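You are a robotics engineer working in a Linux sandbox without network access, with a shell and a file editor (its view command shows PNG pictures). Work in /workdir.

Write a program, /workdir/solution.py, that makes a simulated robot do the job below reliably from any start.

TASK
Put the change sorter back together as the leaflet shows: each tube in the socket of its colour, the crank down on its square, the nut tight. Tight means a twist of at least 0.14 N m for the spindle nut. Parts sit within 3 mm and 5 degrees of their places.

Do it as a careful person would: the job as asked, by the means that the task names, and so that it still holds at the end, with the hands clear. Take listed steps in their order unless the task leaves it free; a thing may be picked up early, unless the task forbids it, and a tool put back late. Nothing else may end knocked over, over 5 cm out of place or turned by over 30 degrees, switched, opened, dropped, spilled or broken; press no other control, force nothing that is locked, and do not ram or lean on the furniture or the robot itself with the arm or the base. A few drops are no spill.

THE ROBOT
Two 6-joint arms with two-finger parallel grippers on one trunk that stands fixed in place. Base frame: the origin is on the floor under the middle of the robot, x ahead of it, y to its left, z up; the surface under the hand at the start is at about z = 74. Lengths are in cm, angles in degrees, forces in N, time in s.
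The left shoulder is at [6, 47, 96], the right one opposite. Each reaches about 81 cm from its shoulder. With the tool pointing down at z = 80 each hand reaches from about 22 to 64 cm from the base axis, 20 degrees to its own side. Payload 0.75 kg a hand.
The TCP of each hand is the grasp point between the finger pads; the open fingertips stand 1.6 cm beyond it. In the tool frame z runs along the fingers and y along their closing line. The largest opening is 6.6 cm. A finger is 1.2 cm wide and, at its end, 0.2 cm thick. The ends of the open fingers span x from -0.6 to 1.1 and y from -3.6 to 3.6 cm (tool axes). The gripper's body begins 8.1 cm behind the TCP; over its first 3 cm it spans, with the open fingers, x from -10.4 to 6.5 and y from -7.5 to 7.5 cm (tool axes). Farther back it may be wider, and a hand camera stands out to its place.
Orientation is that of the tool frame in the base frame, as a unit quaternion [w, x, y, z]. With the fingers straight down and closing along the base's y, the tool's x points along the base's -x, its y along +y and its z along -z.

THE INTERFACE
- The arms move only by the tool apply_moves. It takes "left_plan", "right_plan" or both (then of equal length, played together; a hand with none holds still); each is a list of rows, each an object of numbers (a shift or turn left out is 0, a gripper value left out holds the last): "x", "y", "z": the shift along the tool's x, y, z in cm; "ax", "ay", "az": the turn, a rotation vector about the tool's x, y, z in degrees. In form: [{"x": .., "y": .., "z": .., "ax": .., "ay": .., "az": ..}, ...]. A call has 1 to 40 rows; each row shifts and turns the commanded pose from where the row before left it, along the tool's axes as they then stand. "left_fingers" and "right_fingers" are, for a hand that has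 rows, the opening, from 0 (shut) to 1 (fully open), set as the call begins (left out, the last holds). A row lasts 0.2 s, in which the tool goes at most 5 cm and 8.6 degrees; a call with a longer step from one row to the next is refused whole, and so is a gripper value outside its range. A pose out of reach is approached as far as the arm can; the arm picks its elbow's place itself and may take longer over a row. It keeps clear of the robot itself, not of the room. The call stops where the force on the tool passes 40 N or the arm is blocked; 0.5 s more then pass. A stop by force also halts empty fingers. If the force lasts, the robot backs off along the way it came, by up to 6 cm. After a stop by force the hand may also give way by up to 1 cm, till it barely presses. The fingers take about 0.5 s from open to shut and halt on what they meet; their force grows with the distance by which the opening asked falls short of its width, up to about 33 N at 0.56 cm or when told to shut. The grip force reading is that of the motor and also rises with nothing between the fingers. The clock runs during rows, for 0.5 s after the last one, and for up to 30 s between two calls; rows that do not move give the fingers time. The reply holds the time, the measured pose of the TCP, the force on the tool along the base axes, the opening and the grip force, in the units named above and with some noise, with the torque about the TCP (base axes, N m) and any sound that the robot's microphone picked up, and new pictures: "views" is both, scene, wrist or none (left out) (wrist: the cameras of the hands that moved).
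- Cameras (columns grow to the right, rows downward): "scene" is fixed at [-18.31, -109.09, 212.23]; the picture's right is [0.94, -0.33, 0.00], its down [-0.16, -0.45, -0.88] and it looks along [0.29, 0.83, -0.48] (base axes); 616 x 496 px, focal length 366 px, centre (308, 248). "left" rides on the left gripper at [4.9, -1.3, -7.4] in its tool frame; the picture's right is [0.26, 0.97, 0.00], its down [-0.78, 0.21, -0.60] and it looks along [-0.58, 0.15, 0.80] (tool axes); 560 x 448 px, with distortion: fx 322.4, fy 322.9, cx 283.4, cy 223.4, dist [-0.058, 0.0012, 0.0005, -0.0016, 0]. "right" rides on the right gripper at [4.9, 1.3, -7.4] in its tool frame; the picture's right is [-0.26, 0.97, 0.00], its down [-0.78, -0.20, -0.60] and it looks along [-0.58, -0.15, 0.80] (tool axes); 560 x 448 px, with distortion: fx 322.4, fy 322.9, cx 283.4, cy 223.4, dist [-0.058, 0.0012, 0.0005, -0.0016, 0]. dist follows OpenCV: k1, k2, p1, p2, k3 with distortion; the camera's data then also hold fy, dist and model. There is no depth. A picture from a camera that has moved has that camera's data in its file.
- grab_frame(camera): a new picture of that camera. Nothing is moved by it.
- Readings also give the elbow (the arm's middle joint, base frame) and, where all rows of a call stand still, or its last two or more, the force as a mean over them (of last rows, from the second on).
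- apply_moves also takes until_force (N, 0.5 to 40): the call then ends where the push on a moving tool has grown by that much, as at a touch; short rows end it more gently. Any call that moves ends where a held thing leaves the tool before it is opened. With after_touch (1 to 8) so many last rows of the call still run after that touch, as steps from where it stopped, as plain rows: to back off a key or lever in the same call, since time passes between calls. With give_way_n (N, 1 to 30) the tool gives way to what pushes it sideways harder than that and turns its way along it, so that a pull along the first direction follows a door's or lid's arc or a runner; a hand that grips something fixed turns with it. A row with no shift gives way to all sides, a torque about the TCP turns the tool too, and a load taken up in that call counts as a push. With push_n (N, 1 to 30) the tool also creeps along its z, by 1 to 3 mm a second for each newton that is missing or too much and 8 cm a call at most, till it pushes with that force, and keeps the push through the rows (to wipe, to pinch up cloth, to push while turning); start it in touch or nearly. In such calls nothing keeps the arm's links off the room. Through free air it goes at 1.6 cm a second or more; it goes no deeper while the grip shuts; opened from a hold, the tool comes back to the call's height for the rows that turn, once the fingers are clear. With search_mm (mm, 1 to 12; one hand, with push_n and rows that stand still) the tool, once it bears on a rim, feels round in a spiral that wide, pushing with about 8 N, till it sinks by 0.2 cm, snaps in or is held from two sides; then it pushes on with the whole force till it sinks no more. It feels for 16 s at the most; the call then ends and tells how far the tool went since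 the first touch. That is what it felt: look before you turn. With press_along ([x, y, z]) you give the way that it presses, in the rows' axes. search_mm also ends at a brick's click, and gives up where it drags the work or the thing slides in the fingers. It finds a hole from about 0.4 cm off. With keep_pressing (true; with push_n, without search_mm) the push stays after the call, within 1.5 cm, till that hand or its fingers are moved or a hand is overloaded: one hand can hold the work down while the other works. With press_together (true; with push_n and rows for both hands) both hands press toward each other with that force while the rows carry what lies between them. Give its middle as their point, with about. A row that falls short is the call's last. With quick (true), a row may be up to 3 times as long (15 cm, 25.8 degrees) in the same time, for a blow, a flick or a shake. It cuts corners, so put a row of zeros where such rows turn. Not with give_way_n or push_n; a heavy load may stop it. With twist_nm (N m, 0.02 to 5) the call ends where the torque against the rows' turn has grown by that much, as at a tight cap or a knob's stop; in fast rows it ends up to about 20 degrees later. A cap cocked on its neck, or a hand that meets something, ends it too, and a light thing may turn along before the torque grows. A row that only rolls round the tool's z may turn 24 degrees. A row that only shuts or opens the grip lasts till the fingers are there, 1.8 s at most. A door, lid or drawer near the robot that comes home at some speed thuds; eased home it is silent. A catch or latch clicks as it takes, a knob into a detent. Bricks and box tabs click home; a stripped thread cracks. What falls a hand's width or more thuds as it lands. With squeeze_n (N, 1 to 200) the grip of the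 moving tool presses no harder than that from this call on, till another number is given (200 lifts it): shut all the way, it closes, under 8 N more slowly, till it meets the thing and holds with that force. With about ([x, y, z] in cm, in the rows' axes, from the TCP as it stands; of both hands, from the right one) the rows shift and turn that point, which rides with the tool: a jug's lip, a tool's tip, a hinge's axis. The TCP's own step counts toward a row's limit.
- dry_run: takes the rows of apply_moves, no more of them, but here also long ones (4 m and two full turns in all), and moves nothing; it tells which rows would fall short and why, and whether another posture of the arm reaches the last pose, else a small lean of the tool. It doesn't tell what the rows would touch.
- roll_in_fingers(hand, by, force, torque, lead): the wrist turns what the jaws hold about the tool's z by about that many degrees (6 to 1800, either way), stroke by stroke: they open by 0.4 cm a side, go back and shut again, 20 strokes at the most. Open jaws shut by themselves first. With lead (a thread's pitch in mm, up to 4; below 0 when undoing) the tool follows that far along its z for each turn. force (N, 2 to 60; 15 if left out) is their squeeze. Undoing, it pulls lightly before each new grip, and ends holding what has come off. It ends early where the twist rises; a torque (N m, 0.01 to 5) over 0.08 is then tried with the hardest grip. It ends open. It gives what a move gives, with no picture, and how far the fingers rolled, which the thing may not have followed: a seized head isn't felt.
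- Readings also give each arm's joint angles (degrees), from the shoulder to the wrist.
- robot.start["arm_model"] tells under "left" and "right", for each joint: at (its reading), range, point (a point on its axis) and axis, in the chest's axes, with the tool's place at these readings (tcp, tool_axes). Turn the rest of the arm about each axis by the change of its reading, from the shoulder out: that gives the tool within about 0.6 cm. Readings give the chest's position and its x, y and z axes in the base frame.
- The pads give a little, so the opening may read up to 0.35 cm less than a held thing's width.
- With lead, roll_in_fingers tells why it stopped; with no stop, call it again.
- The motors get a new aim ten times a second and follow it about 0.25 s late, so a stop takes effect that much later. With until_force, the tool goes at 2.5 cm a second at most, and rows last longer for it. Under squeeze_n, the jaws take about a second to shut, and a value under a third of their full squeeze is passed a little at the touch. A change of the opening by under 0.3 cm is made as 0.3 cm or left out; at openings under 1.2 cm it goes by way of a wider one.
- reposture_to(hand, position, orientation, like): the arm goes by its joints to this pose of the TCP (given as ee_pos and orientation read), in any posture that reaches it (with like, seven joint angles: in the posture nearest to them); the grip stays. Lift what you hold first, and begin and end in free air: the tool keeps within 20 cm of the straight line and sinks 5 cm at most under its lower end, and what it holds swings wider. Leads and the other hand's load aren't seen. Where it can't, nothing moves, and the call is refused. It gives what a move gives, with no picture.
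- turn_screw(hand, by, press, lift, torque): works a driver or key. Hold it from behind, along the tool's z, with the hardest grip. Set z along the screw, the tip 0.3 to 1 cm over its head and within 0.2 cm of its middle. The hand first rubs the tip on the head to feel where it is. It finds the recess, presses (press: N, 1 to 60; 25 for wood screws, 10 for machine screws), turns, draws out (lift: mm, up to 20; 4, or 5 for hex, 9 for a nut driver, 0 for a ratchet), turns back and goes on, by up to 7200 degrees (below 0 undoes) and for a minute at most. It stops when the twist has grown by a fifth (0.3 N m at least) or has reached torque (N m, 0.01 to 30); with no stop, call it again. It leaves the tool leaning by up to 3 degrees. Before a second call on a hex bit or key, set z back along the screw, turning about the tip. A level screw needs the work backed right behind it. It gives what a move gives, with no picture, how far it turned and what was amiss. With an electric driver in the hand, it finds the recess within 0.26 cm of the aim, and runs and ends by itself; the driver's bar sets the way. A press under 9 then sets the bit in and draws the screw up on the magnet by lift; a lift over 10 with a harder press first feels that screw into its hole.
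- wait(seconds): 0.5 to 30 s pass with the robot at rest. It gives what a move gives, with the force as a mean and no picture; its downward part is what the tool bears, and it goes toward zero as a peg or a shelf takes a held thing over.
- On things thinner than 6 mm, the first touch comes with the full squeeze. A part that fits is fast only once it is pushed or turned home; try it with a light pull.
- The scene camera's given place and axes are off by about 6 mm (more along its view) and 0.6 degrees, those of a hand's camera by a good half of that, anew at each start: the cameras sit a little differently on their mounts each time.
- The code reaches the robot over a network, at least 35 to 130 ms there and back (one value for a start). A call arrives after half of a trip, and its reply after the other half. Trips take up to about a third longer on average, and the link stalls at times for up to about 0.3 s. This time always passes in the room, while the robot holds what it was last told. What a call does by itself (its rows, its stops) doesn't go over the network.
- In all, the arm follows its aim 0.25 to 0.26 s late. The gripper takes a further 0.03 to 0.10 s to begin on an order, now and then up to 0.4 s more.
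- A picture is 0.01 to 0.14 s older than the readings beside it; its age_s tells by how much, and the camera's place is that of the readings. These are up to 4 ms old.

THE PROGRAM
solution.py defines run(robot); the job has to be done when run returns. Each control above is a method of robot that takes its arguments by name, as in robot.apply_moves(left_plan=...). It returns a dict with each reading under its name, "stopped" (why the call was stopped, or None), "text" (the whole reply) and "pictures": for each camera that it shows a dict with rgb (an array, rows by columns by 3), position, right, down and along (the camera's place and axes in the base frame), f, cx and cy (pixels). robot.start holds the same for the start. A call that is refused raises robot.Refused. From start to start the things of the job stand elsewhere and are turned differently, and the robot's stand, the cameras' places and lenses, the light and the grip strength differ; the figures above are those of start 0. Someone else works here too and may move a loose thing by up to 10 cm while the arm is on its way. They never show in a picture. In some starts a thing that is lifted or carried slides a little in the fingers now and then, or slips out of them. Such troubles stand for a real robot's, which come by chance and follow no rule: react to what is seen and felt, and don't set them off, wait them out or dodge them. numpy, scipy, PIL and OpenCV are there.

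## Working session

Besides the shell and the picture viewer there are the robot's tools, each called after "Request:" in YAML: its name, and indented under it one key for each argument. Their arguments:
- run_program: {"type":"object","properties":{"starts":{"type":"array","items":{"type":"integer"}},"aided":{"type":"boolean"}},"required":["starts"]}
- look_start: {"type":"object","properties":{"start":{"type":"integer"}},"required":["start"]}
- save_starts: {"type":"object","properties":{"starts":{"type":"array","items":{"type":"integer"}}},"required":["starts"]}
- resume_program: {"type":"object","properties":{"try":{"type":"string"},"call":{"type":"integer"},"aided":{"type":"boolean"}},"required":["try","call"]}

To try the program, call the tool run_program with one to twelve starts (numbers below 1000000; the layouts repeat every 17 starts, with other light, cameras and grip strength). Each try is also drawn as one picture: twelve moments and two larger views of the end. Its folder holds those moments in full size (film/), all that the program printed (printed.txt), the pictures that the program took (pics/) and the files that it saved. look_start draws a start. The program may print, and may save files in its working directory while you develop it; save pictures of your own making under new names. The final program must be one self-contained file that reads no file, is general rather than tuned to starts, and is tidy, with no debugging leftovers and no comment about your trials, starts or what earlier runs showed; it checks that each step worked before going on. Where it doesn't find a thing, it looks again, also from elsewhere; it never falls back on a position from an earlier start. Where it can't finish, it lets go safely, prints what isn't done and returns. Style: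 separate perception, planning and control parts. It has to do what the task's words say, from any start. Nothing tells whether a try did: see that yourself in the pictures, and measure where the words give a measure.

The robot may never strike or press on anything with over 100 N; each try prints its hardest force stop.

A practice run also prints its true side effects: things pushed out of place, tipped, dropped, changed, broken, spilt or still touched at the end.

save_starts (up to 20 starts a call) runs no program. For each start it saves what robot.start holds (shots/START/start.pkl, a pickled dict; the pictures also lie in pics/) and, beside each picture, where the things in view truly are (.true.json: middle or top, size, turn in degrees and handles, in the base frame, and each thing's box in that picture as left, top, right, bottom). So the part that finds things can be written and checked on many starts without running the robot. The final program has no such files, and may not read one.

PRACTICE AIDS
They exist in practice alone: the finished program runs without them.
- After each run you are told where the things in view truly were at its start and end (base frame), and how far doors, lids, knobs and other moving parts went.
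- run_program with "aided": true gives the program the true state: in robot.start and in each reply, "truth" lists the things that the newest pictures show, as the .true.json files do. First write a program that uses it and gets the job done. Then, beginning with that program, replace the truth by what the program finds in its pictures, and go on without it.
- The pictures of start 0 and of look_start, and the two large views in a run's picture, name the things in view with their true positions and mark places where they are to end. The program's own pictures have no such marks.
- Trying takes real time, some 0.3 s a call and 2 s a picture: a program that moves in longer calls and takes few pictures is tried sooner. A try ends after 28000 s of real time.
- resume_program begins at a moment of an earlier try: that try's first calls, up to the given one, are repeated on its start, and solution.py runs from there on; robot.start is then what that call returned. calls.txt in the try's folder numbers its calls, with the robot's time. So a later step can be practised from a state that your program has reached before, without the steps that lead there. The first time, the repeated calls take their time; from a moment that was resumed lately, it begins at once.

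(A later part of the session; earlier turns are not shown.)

```bash
cd /workdir && cat src/c_robot.py src/e_planning.py
```

```text
# =============================================================================
# Model of the robot
# =============================================================================

HANDS = ('left', 'right')
OTHER_HAND = {'left': 'right', 'right': 'left'}
SIDE = {'left': 1, 'right': -1}
SHOULDER = {'left': np.array([6, 47, 96.0]), 'right': np.array([6, -47, 96.0])}
ELBOW_OFFSET, LINK_LENGTH, HAND_LENGTH = 5.955, 30.0, 19.975
JOINT_AXES = 'zyyzyz'
LINKS = [shift(), shift(ELBOW_OFFSET, 0, LINK_LENGTH), shift(z=LINK_LENGTH),
         shift(), shift(), shift(z=HAND_LENGTH)]
# The working range keeps away from the joint stops and the singular postures.
JOINT_LOW = np.array([-110, -70, 20, -120, 8, -170.0])
JOINT_HIGH = np.array([110, 70, 150, 120, 123, 170.0])
# Torque, in N cm, that bends each joint by a degree.
JOINT_STIFFNESS = np.array([140, 140, 140, 35, 35, 35])
FULL_OPENING = 6.6
CAMERA_MOUNT = {'left': twist_pose([4.8351, -1.3047, -7.3153, -0.5433, -0.4182, 1.2638]),
                'right': twist_pose([4.8365, 1.3097, -7.4198, -0.4483, -0.5821, 1.7600])}

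# Sections of a finger: z, then the spans in x and, from the pad outward, in y.
FINGER_SECTIONS = np.array([[1.62, -0.26, 0.74, 0.00, 0.15], [-3.5, -2.10, 1.80, 0.50, 2.47],
                            [-4.4, -2.50, 2.60, 0.55, 2.55], [-5.1, -2.70, 2.65, 0.55, 2.55],
                            [-7.3, -2.00, 1.90, 0.55, 2.55]])
# Balls that cover the gripper's body and the wrist: x, y, z, radius.
BODY_BALLS = np.array(
    [(x, y, -8.6, 1.8) for x in (-1.1, 1.5) for y in np.linspace(-6.4, 6.4, 7)]
    + [(x, y, z, 1.7) for x, z in ((5.4, -8.0), (4.0, -9.5)) for y in (-1.4, 1.4)]
    + [(x, y, -11.7, 2.7) for x in (-9.7, -7.2, -4.7) for y in (-1.0, 1.0)]
    + [(-0.7, 0, -12.0, 3.6), (0, 0, -16.0, 4.0), (0, 0, -20.0, 4.2)])


def joint_margin(joints):
    """Degrees left to the nearest end of the working range."""
    return np.minimum(joints - JOINT_LOW, JOINT_HIGH - joints).min(-1)


def joint_loads(joints):
    """Lever of the arm's weight at each joint, as a share of its greatest."""
    q = np.radians(np.moveaxis(joints, -1, 0))
    upper, fore = np.sin(q[1] + 0.2), np.sin(q[1] + q[2])
    reach = np.cos(q[1] + q[2]) * np.cos(q[3]) * np.sin(q[4]) + fore * np.cos(q[4])
    roll = -fore * np.sin(q[3]) * np.sin(q[4])
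    pitch = fore * np.cos(q[3]) * np.cos(q[4]) + np.cos(q[1] + q[2]) * np.sin(q[4])
    return np.stack([0 * fore, 0.55 * upper + 0.38 * fore + 0.07 * reach,
                     0.85 * fore + 0.15 * reach, roll, pitch, 0 * fore], -1)


def finger_corners(opening, levels):
    """Corners of both fingers' sections at these levels, as finger x level x corner x 3."""
    z, *spans = FINGER_SECTIONS[::-1].T
    x_low, x_high, y_low, y_high = (np.interp(levels, z, span) for span in spans)
    corners = np.array([[x, y + opening / 2, levels]
                        for x in (x_low, (x_low + x_high) / 2, x_high) for y in (y_low, y_high)])
    corners = corners.transpose(2, 0, 1)
    return np.stack([corners, corners * [1, -1, 1]])


def hand_balls(opening, coarse=False):
    """Balls, in the tool's axes, that cover the whole hand."""
    if coarse:
        return np.vstack([np.c_[finger_corners(opening, np.array([0.8, -2, -5])).mean(2).reshape(-1, 3), [0.9, 1.8, 2.5] * 2],
                          BODY_BALLS])
    tips = finger_corners(opening, np.r_[1.62:-3:-0.65, -3.5:-7.5:-0.9]).reshape(-1, 3)
    return np.vstack([np.c_[tips, np.interp(-tips[:, 2], [-1.6, 1, 5], [0, 0.05, 0.4])], BODY_BALLS])


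def joint_twists(frames):
    """Twist of the tool, in base axes, for one degree of each joint."""
    axes = [frame[:3, 'xyz'.index(axis)] for frame, axis in zip(frames, JOINT_AXES)]
    points = [frame[:3, 3] for frame in frames]
    return np.radians(np.c_[np.cross(points, axes), axes].T)


class Linkage:
    """Relates an arm's joint readings to the poses of its links."""

    def __init__(self, hand):
        self.hand = hand
        # By joint: a fixed offset, a give in proportion to its load, and a passing flex.
        self.errors = np.zeros((3, 6))

    def _error(self, joints):
        offsets, give, flex = self.errors
        return offsets + give * joint_loads(joints) + flex

    def chain(self, joints):
        """Frames of the six joints, and the tool's pose."""
        frames, pose = [], shift(*SHOULDER[self.hand])
        for axis, angle, link in zip(JOINT_AXES, np.moveaxis(joints + self._error(joints), -1, 0), LINKS):
            frames.append(pose @ turn(axis, angle))
            pose = frames[-1] @ link
        return frames, pose

    def tool(self, joints):
        return self.chain(joints)[1]

    def solve(self, pose):
        """Joint angles for a pose or an array of poses; beyond reach, the elbow's is negative."""
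        wrist = pose[..., :3, 3] - HAND_LENGTH * pose[..., :3, 2] - SHOULDER[self.hand]
        upper, kink = np.hypot(ELBOW_OFFSET, LINK_LENGTH), np.arctan2(ELBOW_OFFSET, LINK_LENGTH)
        cosine = ((wrist ** 2).sum(-1) - upper ** 2 - LINK_LENGTH ** 2) / (2 * upper * LINK_LENGTH)
        bend = np.arccos(np.clip(cosine, -1, 1))
        waist = np.degrees(np.arctan2(wrist[..., 1], wrist[..., 0]))
        shoulder = np.degrees(np.arctan2(np.hypot(wrist[..., 0], wrist[..., 1]), wrist[..., 2]) - kink
                              - np.arctan2(LINK_LENGTH * np.sin(bend), upper + LINK_LENGTH * np.cos(bend)))
        elbow = np.degrees(bend + kink)
        rest = turn('y', -shoulder - elbow) @ turn('z', -waist) @ pose
        angles = np.stack([waist, shoulder, np.where(cosine < 1, elbow, -10),
                           np.degrees(np.arctan2(rest[..., 1, 2], rest[..., 0, 2])), lean_of(rest),
                           np.degrees(np.arctan2(rest[..., 2, 1], -rest[..., 2, 0]))], -1)
        return angles - self._error(angles - self.errors[0])

    def balls(self, joints, carried):
        """Centres and radii of balls on the arm's links and of those that the tool carries."""
        frames, tool = self.chain(joints)
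        shoulder, elbow, wrist = (frames[i][..., None, :3, 3] for i in (1, 2, 3))
        share = np.linspace(0, 1, 7)[:-1, None]
        centres = [transform(tool, carried[:, :3]), elbow + share * (wrist - elbow),
                   shoulder + share[3:] * (elbow - shoulder)]
        return np.concatenate(centres, -2), np.r_[carried[:, 3], np.full(9, 4.0)]

    def bend(self, joints, point):
        """Degrees by which each joint has to be led ahead to press down with 1 N at a point."""
        twists = np.degrees(joint_twists(self.chain(joints)[0]))
        return -(twists[2] + np.cross(twists[3:].T, point)[:, 2]) / JOINT_STIFFNESS

    def line(self, start, goal, step, angle_step):
        """Joint angles in a straight line to the goal, so close that the tool moves a step at most."""
        tools = self.tool(np.linspace(start, goal, 9))
        moves = [gap(a, b) for a, b in zip(tools, tools[1:])]
        count = int(8 * (np.max(moves, 0) / [step, angle_step]).max()) + 1
        return np.linspace(start, goal, count + 1)[1:]


def read_joints(hand, reply):
    """Joint angles that best fit all of a reply's rounded readings."""
    waist, shoulder, _, elbow, roll, pitch, spin = reply[hand + '_joint angles']
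    sign = -SIDE[hand]
    joints = np.array([sign * waist, shoulder, elbow, sign * roll, pitch, sign * spin])
    frames, tool = Linkage(hand).chain(joints)
    twists = joint_twists(frames)
    rows, misses = [np.eye(6) / 0.04], [np.zeros(6)]
    for key, point, used, spread in (('_ee_pos', tool[:3, 3], 6, 0.01),
                                     ('_elbow', frames[2][:3, 3], 2, 0.04)):
        motion = twists[:3] + np.cross(twists[3:].T, point).T
        rows.append(motion * (np.arange(6) < used) / spread)
        misses.append((reply[hand + key] - point) / spread)
    return joints + np.linalg.lstsq(np.vstack(rows), np.concatenate(misses), rcond=None)[0]


# =============================================================================
# Planning
# =============================================================================

APPROACH = 7.0      # how far behind a grasp the hand stops to look
LIFT = 4.0          # how far a part is lifted from where it stood
HOVER = 1.2         # how far above its first touch a part is held to be looked at
OPEN_ROOM = 2.2     # how far from everything a hand stays while it travels

# The spans of distance, and of angle from the vertical, from which to look.
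ViewStyle = namedtuple('ViewStyle', 'distances slants may_stay')
SURVEY_VIEW = ViewStyle((38, 46), (0, 30), False)
CLOSE_VIEW = ViewStyle((22, 36), (5, 35), False)
SIDE_VIEW = ViewStyle((20, 42), (35, 75), True)

# offset: how the part's frame is turned, by its symmetry or by tipping it, for the grasp.
Transfer = namedtuple('Transfer', 'cost hand grasp offset seat')


class Obstacles:
    """The table, and the bodies and balls that a hand has to keep clear of."""

    def __init__(self, table, bodies, balls=None):
        self.table, self.bodies, self.balls = table, bodies, balls

    def clearance(self, centres, radii):
        """Least gap, up to 3 cm, that each set of balls leaves to the obstacles."""
        points = centres.reshape(-1, 3)
        radii = np.broadcast_to(radii, centres.shape[:-1]).ravel()
        gaps = np.minimum(points[:, 2] - self.table + 0.4 - radii, 3.0)
        for shape, pose in self.bodies:
            local = transform(inverse(pose), points)
            near = np.flatnonzero(((local > shape.low - 3 - radii[:, None])
                                   & (local < shape.high + 3 + radii[:, None])).all(1))
            gaps[near] = np.minimum(gaps[near], shape.distance(local[near]) - radii[near])
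        if self.balls is not None:
            for centre, radius in zip(*self.balls):
                gaps = np.minimum(gaps, np.linalg.norm(points - centre, axis=1) - radii - radius - 3.0)
        return gaps.reshape(centres.shape[:-1]).min(-1)

    def hides(self, points, eye):
        """Which of the points something hides from the eye."""
        rays = unit(eye - points)
        hidden = np.zeros(len(points), bool)
        for shape, pose in self.bodies:
            local = transform(inverse(pose), np.vstack([points + 0.5 * rays, eye]))
            hidden |= shape.hides(local[:-1], local[-1])
        if self.balls is not None:
            offsets = self.balls[0][:, None] - points
            along = np.clip((offsets * rays).sum(2), 0, np.linalg.norm(eye - points, axis=1))
            misses = np.linalg.norm(offsets - along[..., None] * rays, axis=2)
            hidden |= (misses < self.balls[1][:, None] + 0.4).any(0)
        return hidden

    def arm_clearance(self, linkage, joints, carried):
        return self.clearance(*linkage.balls(joints, carried))


def equivalents(pose, period):
    """The pose turned about its z by each multiple of the period."""
    return pose @ turn('z', np.arange(0, 360, period))


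def station_costs(linkage, grasps, poses, rise, obstacles=None, letting_go=False, leeway=0.0):
    """Cost of each grasp (rows) on a part at each pose (columns), with the way to and from it.

    It is high near the ends of the arm's reach and near obstacles, and infinite beyond the leeway.
    """
    tools = poses[None] @ np.array([grasp.pose for grasp in grasps])[:, None]
    joints = linkage.solve(np.array([tools, tools @ shift(z=-2.5), tools @ shift(z=-APPROACH), shift(z=rise) @ tools]))
    margin = np.minimum(joint_margin(joints) + 10 * leeway, (joints[..., 2] - JOINT_LOW[2] + 10 * leeway) / 3)
    costs = np.where(margin > 0.3, 12 / (np.maximum(margin, 0) + 1) + (joints[..., 3] / 90) ** 2, np.inf).max(0)
    if obstacles is not None:
        openings = np.array([release_opening(grasp.width) if letting_go else grasp.opening for grasp in grasps])
        for opening in np.unique(openings):
            chosen = np.isfinite(costs) & (openings == opening)[:, None]
            room = obstacles.arm_clearance(linkage, joints[:, chosen], hand_balls(opening)).min(0)
            costs[chosen] += np.where(room + leeway > 0.02, 4 * np.maximum(1 - room / 0.8, 0) ** 2, np.inf)
    return costs


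def release_opening(width):
    return max(width + 0.6, 1.3)


def rise_over(seat):
    """How far above its place a part is held to be looked at."""
    return max([ledge.height for ledge in seat.ledges], default=0) + HOVER


def seat_costs(linkage, grasps, host, seat, obstacles=None, leeway=0.0):
    """Cost of each grasp (rows) at each of a seat's equal places (columns)."""
    targets = equivalents(host @ seat.pose @ shift(z=seat.slide), seat.turns)
    return station_costs(linkage, grasps, targets, rise_over(seat) - seat.slide, obstacles, True, leeway)


def plan_transfer(linkages, part, pose, host, seat, obstacles, tips=(0,)):
    """The best hand and grasp to take a part from its pose to a seat, tipping it by one of the tips."""
    offsets = np.concatenate(equivalents(about((0, 0, STRIP_LEVEL), turn('x', tips))[:, None], part.symmetry))
    tip_costs = np.repeat(np.abs(tips) / 2, len(offsets) // len(tips))
    best = Transfer(np.inf, None, None, None, seat)
    for linkage in linkages:
        picks = station_costs(linkage, part.grasps, pose @ offsets, LIFT, obstacles) + tip_costs
        usable = np.flatnonzero(np.isfinite(picks.min(1)))
        if len(usable):
            grasps, picks = [part.grasps[i] for i in usable], picks[usable]
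            costs = (0.5 * picks.min(1) + seat_costs(linkage, grasps, host, seat, obstacles).min(1)
                     + [grasp.cost for grasp in grasps])
            i = costs.argmin()
            if costs[i] < best.cost:
                best = Transfer(costs[i], linkage.hand, grasps[i], offsets[picks[i].argmin()], seat)
    return best


def free_spots(part, obstacles, random):
    """Some poses on the table, in its frame, where a part can stand with room all round."""
    spots = np.array([(x, y, 0) for x in np.arange(27, 56, 2.0) for y in np.arange(-42, 43, 2.0)])
    extent = np.linalg.norm(part.shape.samples[:, :2], axis=1).max()
    room = Obstacles(0, obstacles.bodies).clearance((spots + [0, 0, obstacles.table + 1])[:, None], extent + 1)
    return shift(*random.permutation(spots[room > 2.0])[:70].T)


def plan_relay(linkages, part, pose, host, seat, obstacles, random):
    """A transfer to a spot on the table from which a second one reaches the seat."""
    table = shift(z=obstacles.table)
    spots = equivalents(free_spots(part, obstacles, random)[:, None], ROUND)
    legs = np.full((2, spots.shape[0] * spots.shape[1]), np.inf)
    for linkage in linkages:
        ends = (station_costs(linkage, part.grasps, equivalents(pose, part.symmetry), LIFT, obstacles),
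                seat_costs(linkage, part.grasps, host, seat, obstacles))
        for leg, end in zip(legs, ends):
            costs = end.min(1) + [grasp.cost for grasp in part.grasps]
            chosen = [i for i in np.argsort(costs)[:40] if np.isfinite(costs[i])]
            if chosen:
                middle = station_costs(linkage, [part.grasps[i] for i in chosen], table @ np.concatenate(spots), LIFT)
                np.minimum(leg, (middle + costs[chosen, None]).min(0), out=leg)
    totals = legs.reshape(2, len(spots), -1, part.symmetry // ROUND).min(2).sum(0)
    best = Transfer(np.inf, None, None, None, seat)
    for i in np.argsort(totals.min(1))[:8]:
        spot = spots[i, totals[i].argmin()]
        first = plan_transfer(linkages, part, pose, table, Seat('table', spot, part.symmetry), obstacles)
        cost = max(first.cost, plan_transfer(linkages, part, table @ spot, host, seat, obstacles).cost)
        if cost < best.cost:
            best = first._replace(cost=cost)
    return best


def plan_set_down(linkage, part, grasp, obstacles, random):
    """A seat on the table for a part that is held by this grasp."""
    seats = [Seat('table', spot, ROUND) for spot in free_spots(part, obstacles, random)[:30]]
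    return min(seats, key=lambda seat: seat_costs(linkage, [grasp], shift(z=obstacles.table), seat, obstacles).min())


def plan_route(linkage, start, goal, carried, obstacles):
    """Way points in joint angles that lead clear of the obstacles to the goal, or None."""
    def room(first, second):
        return obstacles.arm_clearance(linkage, linkage.line(first, second, 1.5, 5.0), carried).min()

    def gateways(joints):
        """Postures in the open that are easily reached from this one."""
        tool, here = linkage.tool(joints), obstacles.arm_clearance(linkage, joints, carried)
        inward = unit(SHOULDER[linkage.hand][:2] - tool[:2, 3])
        options = linkage.solve(np.array([shift(*(back * inward), up) @ tool @ shift(z=-draw)
                                          for up, back, draw in product((0, 3, 7, 12, 18, 26), (0, 7, 16), (0, 6))]))
        options[0] = joints
        options = options[joint_margin(options) > min(joint_margin(joints) - 0.1, 1)]
        options = options[obstacles.arm_clearance(linkage, options, carried) > OPEN_ROOM + 0.2]
        return [option for option in options if room(joints, option) > min(here - 0.35, 1.5)]

    routes = [[out, into] for out, into in product(gateways(start), gateways(goal))]
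    routes.sort(key=lambda route: np.linalg.norm(np.diff([start, *route, goal], axis=0)[:, :5], axis=1).sum())
    routes = routes[:20] + routes[20::5] + [[out, resting_joints(linkage), into] for out, into in routes[::11]]
    for route in routes:
        if all(room(first, second) > OPEN_ROOM for first, second in zip(route, route[1:])):
            return route + [goal]
    return None


def resting_joints(linkage):
    return linkage.solve(shift(24, 48 * SIDE[linkage.hand], 108) @ DOWN)


def plan_view(linkage, joints, lens, points, weights, style, obstacles, random, across=None):
    """Joint angles, best first, at which the hand's camera sees the most of the points.

    With across, the place of another camera, views that cross its line of sight are preferred.
    """
    count, middle = 5000, np.average(points, 0, weights)
    aims = points[random.choice(len(points), count, p=weights / weights.sum())]
    aims += random.uniform(0, 1, (count, 1)) * (middle - aims)
    cameras = (shift(*aims.T) @ turn('z', random.uniform(0, 360, count))
               @ turn('y', 180 - random.uniform(*style.slants, count))
               @ turn('z', random.uniform(0, 360, count))
               @ shift(z=-random.uniform(*style.distances, count))
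               @ turn('x', random.uniform(-18, 4, count)))
    mount = CAMERA_MOUNT[linkage.hand]
    angles = linkage.solve(cameras @ inverse(mount))
    usable = (joint_margin(angles) > 8) & (cameras[:, 0, 3] > 22) & (np.abs(cameras[:, 1, 3]) < 58)
    usable[usable] = obstacles.arm_clearance(linkage, angles[usable], hand_balls(FULL_OPENING)) > 2.9
    angles = angles[usable]
    if style.may_stay and obstacles.arm_clearance(linkage, joints, hand_balls(FULL_OPENING)) > 2.0:
        angles = np.vstack([angles, joints])
    cameras = linkage.tool(angles) @ mount

    sights = cameras[:, None, :3, 3] - points
    ranges = np.linalg.norm(sights, axis=2)
    slants = np.degrees(np.arccos(sights[..., 2] / ranges))
    fingers = lens.cover([(inverse(mount), FULL_OPENING)], 12)
    worth = (weights * lens.sees(transform(inverse(cameras), points), fingers, 15)
             * np.minimum(style.distances[0] / ranges, 1) * (slants < style.slants[1] + 18))
    travel = np.abs(angles - joints).max(1, initial=0)
    ease = np.where(travel > 0, 1 - travel / 500, 1.2)
    if across is not None:
        crossing = np.cross(unit(cameras[:, :3, 3] - middle), unit(across - middle))
        ease *= 0.3 + np.linalg.norm(crossing, axis=1)
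    scores = {i: ease[i] * (worth[i] * ~obstacles.hides(points, cameras[i, :3, 3])).sum()
              for i in np.argsort(-worth.sum(1) * ease)[:60]}
    return [angles[i] for i in sorted(scores, key=scores.get, reverse=True)[:6]]
```

```bash
cd /workdir && cat src/f_control.py src/g_workbench.py
```

```text
# =============================================================================
# Control
# =============================================================================

class Trouble(Exception):
    """A step did not go as planned, and may be tried again."""


class Defeat(Exception):
    """The job cannot be finished."""


class Arm:
    """Drives one soft arm in joint angles, making up for its sag and its friction."""

    SAG = np.array([0, 1.3, 0.5, 0, 0, 0])
    FRICTION = np.array([0.25, 0.3, 0.3, 0.2, 0.25, 0.2])
    LOADED_FRICTION = np.array([0, 0.5, 0.25, 0, 0, 0])
    COMMAND_LOW = np.array([-174, -103, 15, -174, -104, -174])
    COMMAND_HIGH = np.array([174, 69.8, 177, 174, 125, 174])

    def __init__(self, robot, hand, on_reply):
        self.robot, self.hand, self.on_reply = robot, hand, on_reply
        self.nominal = Linkage(hand)
        # By joint: what its sag and its friction differ from the model, and the covariance of the two.
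        self.lags = np.zeros((6, 2))
        self.lag_spread = np.tile(np.diag([0.3, 0.15]) ** 2, (6, 1, 1))
        self.reply = robot.start
        self.command = self.joints = read_joints(hand, robot.start)

    def note(self, reply):
        self.reply, self.joints = reply, read_joints(self.hand, reply)
        self.opening = reply[self.hand + '_gripper_width']
        self.on_reply(reply)

    def _command_for(self, joints, heading=0):
        loads = joint_loads(joints)
        sag = self.SAG * loads + self.lags[:, 0]
        friction = self.FRICTION + self.LOADED_FRICTION * np.abs(loads) + self.lags[:, 1]
        return np.clip(joints - sag + friction * heading, self.COMMAND_LOW, self.COMMAND_HIGH)

    def _learn(self, start, goal, heading):
        """Corrects each moved joint's sag and friction by where it came to rest."""
        travel = np.abs(goal - start)
        self.lag_spread += np.diag([0.2, 0.06]) ** 2 * min(travel[:5].max() / 40 + 0.004, 1)
        for joint in np.flatnonzero(np.abs(heading) == 1):
            row, spread = np.array([1, -heading[joint]]), self.lag_spread[joint]
            gain = spread @ row / (row @ spread @ row + 0.17 ** 2)
            self.lags[joint] += gain * np.clip(self.joints[joint] - goal[joint], -1, 1)
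            self.lag_spread[joint] -= np.outer(gain, row @ spread)

    def take_over(self):
        """Sets the commanded pose outright, to where it holds the arm as it stands."""
        self.command = self._command_for(self.joints)
        pose = self.nominal.tool(self.command)
        orientation = np.roll(Rotation.from_matrix(pose[:3, :3]).as_quat(), 1)
        self.note(self.robot.reposture_to(hand=self.hand, position=pose[:3, 3].tolist(),
                                           orientation=orientation.tolist()))

    def _rows_to(self, command):
        """Rows from the last commanded pose to this one."""
        rows = []
        for joints in self.nominal.line(self.command, command, 4.8, 8.3):
            twist = pose_twist(inverse(self.nominal.tool(self.command)) @ self.nominal.tool(joints))
            values = np.r_[twist[:3], np.degrees(twist[3:])].tolist()
            rows.append(dict(zip(('x', 'y', 'z', 'ax', 'ay', 'az'), values)))
            self.command = joints
        return rows

    def _send(self, rows, **options):
        for first in range(0, len(rows), 40):
            last = first + 40 >= len(rows)
            chosen = {key: value for key, value in options.items() if last or key != 'views'}
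            self.note(self.robot.apply_moves(**{self.hand + '_plan': rows[first:first + 40]}, **chosen))
            stop = self.reply['stopped']
            if stop:
                self.take_over()
                raise Trouble(f'the {self.hand} arm was stopped ({stop})')

    def follow(self, path, dwell=1, learn=True, relax=True, **options):
        """Moves through these joint angles, one to a row, then eases off so that no joint creeps on."""
        start, rows, heading = self.joints, [], np.zeros(6)
        for previous, joints in zip([start, *path], path):
            heading = np.clip(heading + (joints - previous) / 0.12, -1, 1)
            rows += self._rows_to(self._command_for(joints, heading))
        rows += [{}] * dwell
        if relax:
            rows += self._rows_to(self._command_for(path[-1]))
        self._send(rows, **options)
        if learn:
            self._learn(start, path[-1], heading)

    def hold(self, rows=1, **options):
        """Stands still for some rows."""
        self._send([{}] * rows, **options)

    def set_fingers(self, opening, **options):
        self.hold(3, **{self.hand + '_fingers': min(opening / FULL_OPENING, 1.0)}, **options)


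# =============================================================================
# Control: both arms, with their cameras, among the parts
# =============================================================================

class Workbench:
    """Looks, and moves either hand clear of everything that is known to be on the table."""

    LEAFLET = Shape(9, Box((70, 100), (-60, 18), (0, 27), GLASS))
    CALIBRATION_LOOKS = 8

    def __init__(self, robot):
        self.robot = robot
        self.world = World(robot.start)
        self.vision = Vision(self.world, robot.start)
        self.arms = {hand: Arm(robot, hand, self.world.read) for hand in HANDS}
        self.random = np.random.default_rng(1)
        self.looks = 0
        self.last_poses = {'base': shift(45, 0, TABLE_LEVEL)}

    def held(self, hand):
        return [name for name in self.world.parts() if self.world.holders[name] == hand]

    def missing(self):
        return [name for name in PARTS if not self.world.knows(name)]

    def obstacles(self, hand=None, without=(), ahead=()):
        """What may be in the way of a hand, with the postures ahead of the other; with no hand, the things alone."""
        world, table = self.world, self.world.pose('table')
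        bodies = [(PARTS[name].shape, world.pose(name)) for name in world.parts()
                  if name not in without and world.holders[name] != hand]
        bodies.append((self.LEAFLET, table))
        if self.missing():
            height = max(PARTS[name].shape.high[2] for name in self.missing()) + 0.5
            bodies.append((Shape(9, Box((20, 95), (-70, 70), (0, height), GLASS)), table))
            bodies += [(PARTS[name].shape, self.last_poses[name]) for name in self.missing() if name in self.last_poses]
        balls = None
        if hand:
            other = OTHER_HAND[hand]
            postures = np.vstack([world.joints[other], *ahead])
            centres, radii = world.linkages[other].balls(postures, hand_balls(world.openings[other], coarse=True))
            balls = np.concatenate(centres), np.tile(radii, len(postures))
        return Obstacles(table[2, 3], bodies, balls)

    def carried(self, hand, opening=None):
        """Balls, in the tool's axes, that cover a hand and what it holds."""
        balls = [hand_balls(max(opening or 0, self.world.openings[hand]))]
        for name in self.held(hand):
            points = transform(self.world.pose(name, hand), PARTS[name].shape.samples)
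            balls.append(np.c_[points, np.full(len(points), 0.2)])
        return np.vstack(balls)

    def look(self, *hands):
        """Takes and reads pictures; returns the names of the parts that were seen."""
        reply = self.robot.apply_moves(views='wrist', **{hand + '_plan': [{}] for hand in hands})
        for arm in self.arms.values():
            arm.note(reply)
        for name in self.held('left') + self.held('right'):
            self.world.loosen(name, self.world.play(name, 0.04))
        self.pictures = [self.vision.develop(hand, reply['pictures'][hand]) for hand in hands]
        self.looks += 1
        if self.looks <= self.CALIBRATION_LOOKS:
            for picture in self.pictures:
                self.vision.calibrate(picture)
        return self.vision.update(self.pictures)

    def make_way(self, hand, postures):
        """Sends the other arm to rest if it is near any of these postures."""
        if self.crowded(hand, postures):
            self.rest(OTHER_HAND[hand])

    def crowded(self, hand, joints):
        other_arm = Obstacles(0, [], self.obstacles(hand).balls)
        return other_arm.arm_clearance(self.world.linkages[hand], joints, self.carried(hand)).min() < 1.0

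    def travel(self, hand, goal, opening=None, yield_way=True):
        """Takes an arm round the obstacles to these joint angles; tells if there was a way."""
        arm, linkage = self.arms[hand], self.world.linkages[hand]
        route = None
        if not self.crowded(hand, goal):
            route = plan_route(linkage, arm.joints, goal, self.carried(hand, opening), self.obstacles(hand))
        if route is None:
            return yield_way and self.rest(OTHER_HAND[hand]) and self.travel(hand, goal, opening, False)
        path = []
        for leg, (first, second) in enumerate(zip([arm.joints, *route], route)):
            if np.abs(second - first).max() > 0.01:
                line = linkage.line(first, second, 2.2 if leg in (0, len(route) - 1) else 4.2, 7.4)
                path += [(first + line[0]) / 2, *line[:-1], (np.vstack([first, line])[-2] + second) / 2, second]
        fingers = {} if opening is None or self.held(hand) else {hand + '_fingers': opening / FULL_OPENING}
        arm.follow(path or [goal], **fingers)
        return True

    def rest(self, hand):
        return self.travel(hand, resting_joints(self.world.linkages[hand]), yield_way=False)

    def line_to(self, hand, pose, step):
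        """Joint angles that take a tool straight to a pose."""
        start = self.world.pose(hand)
        twist = pose_twist(inverse(start) @ pose)
        count = int(np.max(np.divide(gap(start, pose), [step, 3 * step]))) + 1
        return self.reach(hand, np.array([start @ twist_pose(twist * (i + 1) / count) for i in range(count)]))

    def reach(self, hand, tools):
        path = self.world.linkages[hand].solve(tools)
        if joint_margin(path).min() < -4:
            raise Trouble(f'the {hand} hand cannot reach far enough')
        return path

    def glide(self, hand, pose, step=1.5, **options):
        self.arms[hand].follow(self.line_to(hand, pose, step), **options)

    def settle(self, hand, pose, tolerance, point=(0, 0, 0), tries=3):
        """Glides to a pose, and corrects until a point of the tool is near enough its place."""
        for _ in range(tries):
            self.glide(hand, pose)
            if gap(pose @ shift(*point), self.world.pose(hand) @ shift(*point))[0] < tolerance:
                break

    def view(self, hand, points, weights, style, across=None, opening=FULL_OPENING, ahead=()):
        """Brings a hand's camera to where it sees the points; tells if it got there."""
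        here = self.arms[hand].joints
        views = plan_view(self.world.linkages[hand], here, self.vision.lenses[hand],
                          points, weights, style, self.obstacles(hand, ahead=ahead), self.random, across)
        return any(np.allclose(joints, here) or self.travel(hand, joints, opening, False) for joints in views)

    def points_on(self, name, count):
        points = transform(self.world.pose(name), PARTS[name].shape.samples)
        return points[::len(points) // count + 1]

    def inspect(self, hand, name, style=CLOSE_VIEW):
        """Looks closely at a part; tells if it was seen."""
        points = self.points_on(name, 80)
        return self.view(hand, points, np.ones(len(points)), style) and name in self.look(hand)

    def lose(self, name):
        """Forgets where a part is."""
        note('lose', name)
        self.last_poses.update({each: self.world.pose(each) for each in self.world.parts()})
        self.world.forget(name)
        self.vision.misses[name] = 0

    def survey(self, least_views=0):
        """Looks over the table from changing places until every part on it is accounted for."""
        world = self.world
        spots = TABLE_SPOTS + [0, 0, TABLE_LEVEL + 2]
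        coverage = np.zeros(len(spots))
        for count in range(24):
            for name in world.parts():
                if self.vision.misses[name] >= 2 and world.holders[name] == 'table':
                    self.lose(name)
            if count >= least_views and not self.missing():
                return
            weights = 0.3 ** coverage
            for name in set(self.missing()) & set(self.last_poses):
                weights *= 1 + 12 * (np.linalg.norm(spots[:, :2] - self.last_poses[name][:2, 3], axis=1) < 14)
            if count % 3 == 0:
                hand = max(HANDS, key=lambda hand: weights @ (spots[:, 1] * SIDE[hand] > 0))
                self.rest(OTHER_HAND[hand])
            weights = weights * (spots[:, 1] * SIDE[hand] > -8) + 1e-9
            self.view(hand, spots, weights, SURVEY_VIEW, opening=FULL_OPENING - 1.2 * (count % 2))
            self.look(hand)
            camera, picture = world.pose(hand + ' camera'), self.pictures[0]
            local = transform(inverse(camera), spots)
            ranges = np.linalg.norm(local, axis=1)
            coverage += (picture.lens.sees(local, picture.cover, 25) * np.minimum(45 / ranges, 1) ** 2
                         * (camera[2, 3] - spots[:, 2] > 0.66 * ranges))
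        raise Defeat('not found: ' + ', '.join(self.missing()))
```

```bash
cd /workdir && cat src/h_delivery.py src/j_assembly.py dev/rec.py dev/e14.py dev/mk.sh dev/sm.sh
```

```text
# =============================================================================
# Control: setting a part into its seat
# =============================================================================

def grasp_on(world, name):
    """The grasp by which a part is now held."""
    hand = world.holders[name]
    return Grasp(world.pose(hand, name), world.openings[hand], FULL_OPENING, 0)


class Delivery:
    """Takes a held part to a seat and sets it in. Heights are counted from the seat."""

    # The way onto a ledge: the share of the lead, the height over it, the share of the tilt, the press in N.
    LANDING = [(1, 0.2, 1, 0), (1, 0, 1, 0), (0.3, -0.05, 1, 0.4), (-0.3, -0.1, 1, 0.7),
               (-1.2, -0.15, 1, 0.9), (-0.6, -0.2, 0.5, 0.9), (0, -0.3, 0, 0.8)]
    LEAD = 0.17
    TRIES = 8

    def __init__(self, bench, name, seat):
        self.bench, self.world, self.name, self.seat = bench, bench.world, name, seat
        self.hand = self.world.holders[name]
        self.arm, self.linkage = bench.arms[self.hand], self.world.linkages[self.hand]
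        self.cameras = (self.hand,) if seat.host == 'table' else HANDS
        costs = seat_costs(self.linkage, [grasp_on(self.world, name)], self.world.pose(seat.host), seat,
                           bench.obstacles(without=[name]), leeway=0.3)[0]
        self.place, self.possible = equivalents(seat.pose, seat.turns)[costs.argmin()], np.isfinite(costs.min())
        note('delivery', name, seat.host, costs.min())

    def frame(self):
        return self.world.pose(self.seat.host) @ self.place

    def tool_at(self, height, aside=np.eye(4)):
        """The pose of the tool that holds the part at this height, and so far from over its place."""
        return self.frame() @ shift(z=height) @ aside @ self.world.pose(self.hand, self.name)

    def offset(self):
        """The part's pose, seen from its place."""
        return inverse(self.frame()) @ self.world.pose(self.name)

    def height(self):
        return self.offset()[2, 3]

    def is_past(self, ledge):
        corners = transform(self.offset(), np.pad(ledge.corners, [(0, 0), (0, 1)]))
        return corners[:, 2].max() < ledge.height - 0.25

    def ahead(self):
        """Postures that the arm is going to take."""
        low = self.tool_at(self.seat.slide)
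        return self.linkage.solve(np.array([self.tool_at(rise_over(self.seat)), low, low @ shift(z=-APPROACH)]))

    def look(self, slide):
        """Looks at the part, which may have slid that far in the fingers and nudged the base."""
        self.world.loosen(self.name, self.world.play(self.name, slide, slide / 4))
        self.world.loosen('base', on_table(slide / 3, slide))
        self.bench.look(*self.cameras)
        if self.bench.vision.misses['base'] >= 2:
            raise Trouble('the base is not where it was')

    def pressing(self, tool, force):
        """Joint angles at which the tool presses the part down with this force."""
        joints = self.bench.reach(self.hand, tool)
        return joints + force * self.linkage.bend(joints, self.world.pose(self.name)[:3, 3])

    def approach(self):
        """Carries the part over its seat and brings the other camera to watch."""
        bench, hover = self.bench, rise_over(self.seat)
        stops = self.linkage.solve(np.array([self.tool_at(hover + rise) for rise in np.arange(HOVER, 11)]))
        room = bench.obstacles(without=[self.name]).arm_clearance(self.linkage, stops, bench.carried(self.hand))
        bench.make_way(self.hand, self.ahead())
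        best = (np.minimum(room, OPEN_ROOM + 0.3) - 9 * (joint_margin(stops) < 0)).argmax()
        if not bench.travel(self.hand, stops[best]):
            raise Trouble(f'no way to the seat of the {self.name}')
        self.watch()
        self.look(0.1)
        bench.glide(self.hand, self.tool_at(hover))
        self.look(0.03)

    def watch(self):
        """Brings the other camera to where it sees the seat and the part, most of all its outer ends."""
        if self.seat.host == 'table':
            return
        own, base = PARTS[self.name].shape.samples, self.bench.points_on('base', 90)
        radii = np.linalg.norm(own[:, :2], axis=1)
        own = own[self.bench.random.choice(len(own), 50, p=radii ** 8 / (radii ** 8).sum())]
        own = transform(self.frame() @ shift(z=self.seat.ledges[-1].height + 0.5), own)
        nearness = 1 / (3 + np.linalg.norm(base - self.frame()[:3, 3], axis=1)) ** 2
        weights = np.r_[np.full(len(own), 1 / len(own)), nearness / nearness.sum()]
        self.bench.view(OTHER_HAND[self.hand], np.vstack([own, base]), weights, SIDE_VIEW,
                        self.world.pose(self.hand + ' camera')[:3, 3], ahead=self.ahead())

    def lower(self, height):
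        """Lets the part down along its guides, a stretch at a time."""
        while self.height() > height + 2.4:
            before = self.height()
            self.bench.glide(self.hand, self.tool_at(max(before - 2.4, height + 1.0)), 0.5, learn=False)
            self.look(0.08)
            note('lower', self.name, pose_twist(self.offset()))
            if self.height() > before - 0.3:
                raise Trouble(f'the {self.name} jams')

    def land(self, ledge):
        """Feels the part past a ledge: its low edge goes in first and is drawn against its side."""
        bench, turns = self.bench, self.seat.turns
        ways = turn('z', np.arange(turns / 2, 360, turns))[:, :3, 0]
        outward = ways[(ways @ inverse(self.frame())[:3] @ np.r_[SHOULDER[self.hand], 1]).argmin()] * (ledge.tilt != 0)
        for attempt in range(self.TRIES):
            stray = twist_pose(bench.random.normal(size=6) * min(attempt, 4) * [0.035, 0.035, 0, 0, 0, 0.006])

            def tool(lead, rise, tilt):
                turning = tilt * ledge.tilt * np.cross(outward, [0, 0, 1]) + [0, 0, lead * ledge.swing * (-1) ** attempt]
                aside = twist_pose(np.r_[lead * self.LEAD * outward, np.radians(turning)])
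                return self.tool_at(ledge.height + rise, stray @ aside)

            bench.settle(self.hand, tool(1, 0.5, 1), 0.15, self.world.pose(self.name, self.hand)[:3, 3], 2)
            note('aimed', self.name, pose_twist(self.offset()))
            self.arm.follow([self.pressing(tool(*row[:3]), row[3]) for row in self.LANDING], learn=False)
            self.look(0.08)
            note('landed', self.name, attempt, pose_twist(self.offset()), self.height() - ledge.height, self.is_past(ledge))
            if self.is_past(ledge):
                return
            self.rise_to(ledge.height + 0.8)
            self.look(0.05)
        raise Trouble(f'the {self.name} does not go in')

    def insert(self):
        """Takes the part past each ledge and down to its seat."""
        for ledge in self.seat.ledges:
            if not self.is_past(ledge):
                self.lower(ledge.height)
                self.land(ledge)
        self.lower(self.seat.slide)
        home = self.tool_at(min(self.seat.slide, self.height()))
        self.arm.follow([*self.bench.line_to(self.hand, home, 0.5), self.pressing(home, 0.6)], learn=False)
        note('home', self.name, pose_twist(self.offset()))

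    def release(self):
        """Lets go of the part and draws the hand back."""
        world = self.world
        self.place = self.place @ turn('z', yaw_of(self.offset()))
        self.arm.set_fingers(release_opening(self.arm.opening) + 0.2)
        self.expect(max(self.height(), 0))
        self.bench.glide(self.hand, world.pose(self.hand) @ shift(z=-APPROACH), 1.0)

    def expect(self, drop=0.0):
        """Takes it that the part has gone into its place from this height."""
        spread = covariance((0.05, 0.05, 0.12 + drop / 3), (0.8, 0.8, 2))
        self.world.put(self.name, self.seat.host, self.place, on_table(0.3, 3) if self.seat.host == 'table' else spread)
        self.bench.vision.misses[self.name] = 0

    def rise_to(self, height):
        rise = max(height - self.height(), 0.5)
        self.bench.glide(self.hand, shift(z=rise) @ self.world.pose(self.hand), 0.6, learn=False)


# =============================================================================
# Control: the steps of the job
# =============================================================================

class Assembly:
    """Takes each part to its seat, in the leaflet's order."""

    ATTEMPTS = 9
    SHIELD_TIPS = np.arange(-42, 43, 6)

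    def __init__(self, bench):
        self.bench, self.world = bench, bench.world

    def prepare(self):
        for arm in self.bench.arms.values():
            arm.take_over()
        self.bench.look(*HANDS)
        self.bench.survey(least_views=6)

    def is_seated(self, name, seat):
        """Whether a part is, as last seen, down on a seat all round."""
        if not self.world.knows(name) or self.world.holders[name] != seat.host:
            return False
        part, offset = PARTS[name], inverse(seat.pose) @ self.world.pose(name, seat.host)
        level = part.key[1][2]
        points = [(0, 0, level), *product(*zip(part.shape.low[:2], part.shape.high[:2]), [level])]
        moves = transform(offset, np.array(points)) - points
        return (np.abs(moves[:, 2]).max() < 0.4 and np.linalg.norm(moves[0]) < 0.5
                and abs(wrap(yaw_of(offset), seat.turns)) < 10)

    def plan(self, name):
        """The transfer that takes a part to its seat, or nearer to it."""
        bench, world, seat = self.bench, self.world, SEATS[name]
        task = (world.linkages.values(), PARTS[name], world.pose(name), world.pose(seat.host), seat,
                bench.obstacles(without=[name]))
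        if name == 'shield':
            return plan_transfer(*task, self.SHIELD_TIPS)
        direct = plan_transfer(*task)
        if direct.cost < 9:
            return direct
        relay = plan_relay(*task, bench.random)
        return relay if relay.cost + 3 < direct.cost else direct

    def pick(self, name, transfer):
        """Takes hold of a part and lifts it clear."""
        bench, world, hand, grasp = self.bench, self.world, transfer.hand, transfer.grasp
        arm, linkage = bench.arms[hand], world.linkages[hand]
        note('pick', name, hand, transfer.cost, 'lean %.0f tip %.0f' % (180 - lean_of(grasp.pose), lean_of(transfer.offset)), transfer.seat.host)

        def taken():
            return world.pose(name) @ transfer.offset

        def tool(back):
            return taken() @ grasp.pose @ shift(z=-back)

        postures = linkage.solve(np.array([tool(APPROACH), tool(0)]))
        bench.make_way(hand, postures)
        if not bench.travel(hand, postures[0], grasp.opening):
            raise Trouble(f'no way to the {name}')
        if name not in bench.look(hand):
            bench.vision.misses[name] += 1
            raise Trouble(f'the {name} is not where it was')
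        if np.isinf(station_costs(linkage, [grasp], taken()[None], LIFT, bench.obstacles(without=[name]), leeway=0.2)):
            raise Trouble(f'the {name} has been moved')
        bench.glide(hand, tool(3.5))
        bench.look(hand)
        if bench.vision.misses[name]:
            raise Trouble(f'the {name} is not where it was')
        bench.settle(hand, tool(0), 0.15)
        miss = pose_twist(inverse(world.pose(hand)) @ tool(0)) * [1, 0, 1, 0, 1, 0]
        if lean_of(transfer.offset) > 1:
            bench.glide(hand, shift(*(world.pose(name) - taken())[:2, 3]) @ tool(0), 0.5, learn=False)
        arm.set_fingers(0)
        note('grip', name, arm.opening, grasp.width, miss)
        if not (self.grips(hand, name) and arm.opening < grasp.width + 0.35):
            bench.vision.misses[name] += 1
            raise Trouble(f'the fingers missed the {name}')
        world.put(name, hand, twist_pose(miss) @ inverse(grasp.pose), 0)
        pivot = adjoint(shift(*grasp.pose[:3, 3]))
        world.loosen(name, world.play(name, 0.15, 0.04) + pivot @ covariance(0, (0, 0, PARTS[name].swivel)) @ pivot.T)
        bench.glide(hand, shift(*LIFT * world.pose(name)[:3, 2]) @ world.pose(hand), 1.0)
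        bench.look(hand)

    def deliver(self, name, seat):
        """Takes a held part to a seat; if its grasp is no good for that, back to the table."""
        delivery = Delivery(self.bench, name, seat)
        if not delivery.possible:
            delivery = Delivery(self.bench, name, self.parking(name))
        delivery.approach()
        checkpoint('hover ' + name)
        try:
            delivery.insert()
        except Trouble as trouble:
            note('trouble in seat', trouble)
            if self.grips(delivery.hand, name):
                delivery.rise_to(rise_over(delivery.seat))
                raise
        delivery.release()
        self.confirm(delivery)

    def confirm(self, delivery):
        """Looks, if need be from several sides, whether a part has gone into its place."""
        bench, name = self.bench, delivery.name
        seen = name in bench.look(*delivery.cameras)
        for hand in (delivery.hand, OTHER_HAND[delivery.hand], delivery.hand):
            note('released', name, seen, pose_twist(delivery.offset()), self.is_seated(name, delivery.seat))
            if seen and (delivery.seat.host == 'table' or self.is_seated(name, delivery.seat)):
                return
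            delivery.expect(0.5)
            seen = bench.inspect(hand, name)
        if not seen:
            bench.lose(name)

    def parking(self, name):
        """A seat where a held part can be left."""
        if name == 'shield':
            return STAND_SEAT
        return plan_set_down(self.world.linkages[self.world.holders[name]], PARTS[name], grasp_on(self.world, name),
                             self.bench.obstacles(without=[name]), self.bench.random)

    def grips(self, hand, name):
        return self.bench.arms[hand].opening > max(PARTS[name].grasps[0].width - 0.6, 0.08)

    def recover(self):
        """Brings the hands, and what is known of them, back to a safe state."""
        bench, world = self.bench, self.world
        for hand, arm in bench.arms.items():
            arm.hold()
            for name in bench.held(hand):
                if not self.grips(hand, name):
                    bench.lose(name)
            room = bench.obstacles().arm_clearance(world.linkages[hand], arm.joints, bench.carried(hand))
            if room < 1.5 and not bench.held(hand):
                arm.set_fingers(min(arm.opening + 1.0, FULL_OPENING))
                bench.glide(hand, world.pose(hand) @ shift(z=-APPROACH), 1.0)

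    def fit(self, name):
        bench, world, seat = self.bench, self.world, SEATS[name]
        for attempt in range(self.ATTEMPTS):
            try:
                bench.survey()
                if self.is_seated(name, SEATS[name]):
                    return
                if world.holders[name] not in HANDS:
                    transfer = self.plan(name)
                    if transfer.hand is None:
                        raise Defeat(f'no grasp for the {name}')
                    seat = transfer.seat
                    self.pick(name, transfer)
                self.deliver(name, seat)
            except Trouble as trouble:
                note('trouble', trouble)
                self.recover()
        if not self.is_seated(name, SEATS[name]):
            raise Defeat(f'the {name} is not in its place')

# ---- dev only: recorder, checkpoints
import pickle as _pk, time as _tm, os as _os, glob as _gl, traceback as _tb, copy as _cp
np.set_printoptions(precision=2,suppress=True,linewidth=200)
class Rec:
    def __init__(s,robot):
        s._r=robot;s.Refused=robot.Refused;s.start=robot.start;s.n=0;s.f=open('rec.pkl','wb');s.t0=_tm.time();s._put('start',{},robot.start)
    def _put(s,name,kw,r):
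        r=dict(r);s.clock=r.get('clock',0);s.last=r
        if r.get('pictures'): r['pictures']={k:{**v,'rgb':cv2.imencode('.png',v['rgb'],[cv2.IMWRITE_PNG_COMPRESSION,1])[1]} for k,v in r['pictures'].items()}
        _pk.dump((name,kw,r,_tm.time()-s.t0),s.f);s.f.flush()
    def note(s,tag,x): _pk.dump(('note',tag,x,_tm.time()-s.t0),s.f);s.f.flush()
    def __getattr__(s,name):
        def call(**kw):
            s.n+=1;r=getattr(s._r,name)(**kw);s._put(name,kw,r);return r
        return call
_G={}
def _fmt(x):
    if isinstance(x,np.ndarray) and x.shape==(6,): return '[%.2f %.2f %.2f | %.1f %.1f %.1f]'%(*x[:3],*np.degrees(x[3:]))
    return '%.2f'%x if isinstance(x,float) else str(x)
def note(*a):
    r=_G['robot'];open('log.txt','a').write('%3d %4.0f '%(r.n,r.clock)+' '.join(map(_fmt,a))+'\n')
def _plain(o,skip=()):
    return {k:v for k,v in o.__dict__.items() if k not in skip}
def _state():
    j=_G['job'];b=j.bench;w=b.world
    return dict(world=_plain(w,['linkages']),errors={h:w.linkages[h].errors for h in HANDS},vision=_plain(b.vision,['world','lenses','log']),
      lenses={h:_plain(b.vision.lenses[h]) for h in HANDS},arms={h:_plain(b.arms[h],['robot','on_reply','nominal','reply']) for h in HANDS},
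      bench=_plain(b,['robot','world','vision','arms','pictures']),job=_plain(j,['bench','world']))
def _restore(robot,S):
    class R0: pass
    r0=R0();r0.start=dict(robot.start);r0.start['pictures']={h:dict(f=1,cx=1,cy=1,rgb=np.zeros((2,2,3))) for h in HANDS}
    b=Workbench(r0);j=Assembly(b);b.robot=robot;w=b.world;w.__dict__.update(S['world']);b.vision.__dict__.update(S['vision']);b.__dict__.update(S['bench']);j.__dict__.update(S['job'])
    for h in HANDS: w.linkages[h].errors=S['errors'][h];b.vision.lenses[h].__dict__.update(S['lenses'][h]);b.arms[h].__dict__.update(S['arms'][h]);b.arms[h].robot=robot
    return j
def checkpoint(tag):
    r=_G['robot'];_pk.dump(_state(),open('cp_%d.pkl'%r.n,'wb'));note('CHECKPOINT',tag)
_look0=Workbench.look
def _look(self,*hands):
    self.vision.log=[];r=_look0(self,*hands);rb=_G['robot'];w=self.world
    rb.note('look',dict(n=rb.n,state=_state(),log=[(h,n,tuple(s)) for h,n,s in self.vision.log]))
    open('looks.txt','a').write('%3d '%rb.n+' '.join('%s:%s %.2f/%.2f/%.2f%s'%(h[0],n[:4],s.shown,s.edges,s.colours,'' if is_good(s) else '!') for h,n,s in self.vision.log)+'\n')
    return r
Workbench.look=_look
def begin(robot,resume=None):
    robot=_G['robot']=Rec(robot)
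    if resume:
        robot.n=resume[1];j=_restore(robot,_pk.load(open(_gl.glob('/workdir/runs/%s*'%resume[0])[0]+'/cp_%d.pkl'%resume[1],'rb')))
    else: j=Assembly(Workbench(robot))
    _G['job']=j;return j
def run(robot):
    j=begin(robot)
    try:
        j.prepare();checkpoint('surveyed')
        for n in list(SEATS)[:9]: j.fit(n);checkpoint('done '+n)
    except (Trouble,Defeat) as e: note('TROUBLE',e)
    except Exception: note(_tb.format_exc())
#!/bin/sh
cd /workdir; cat src/*.py dev/rec.py $1 > solution.py; python3 -c "import ast;ast.parse(open('solution.py').read())"
#!/bin/sh
# usage: sm.sh runprefix : notable lines of each log
for d in /workdir/runs/$1*; do echo "== $d $(tail -1 $d/log.txt | cut -c1-100)"; grep -E "rouble|TROUBLE|lose|False|Error|table|pick (shi|bow|dis|cra|nut)" $d/log.txt | cut -c1-130; done
```

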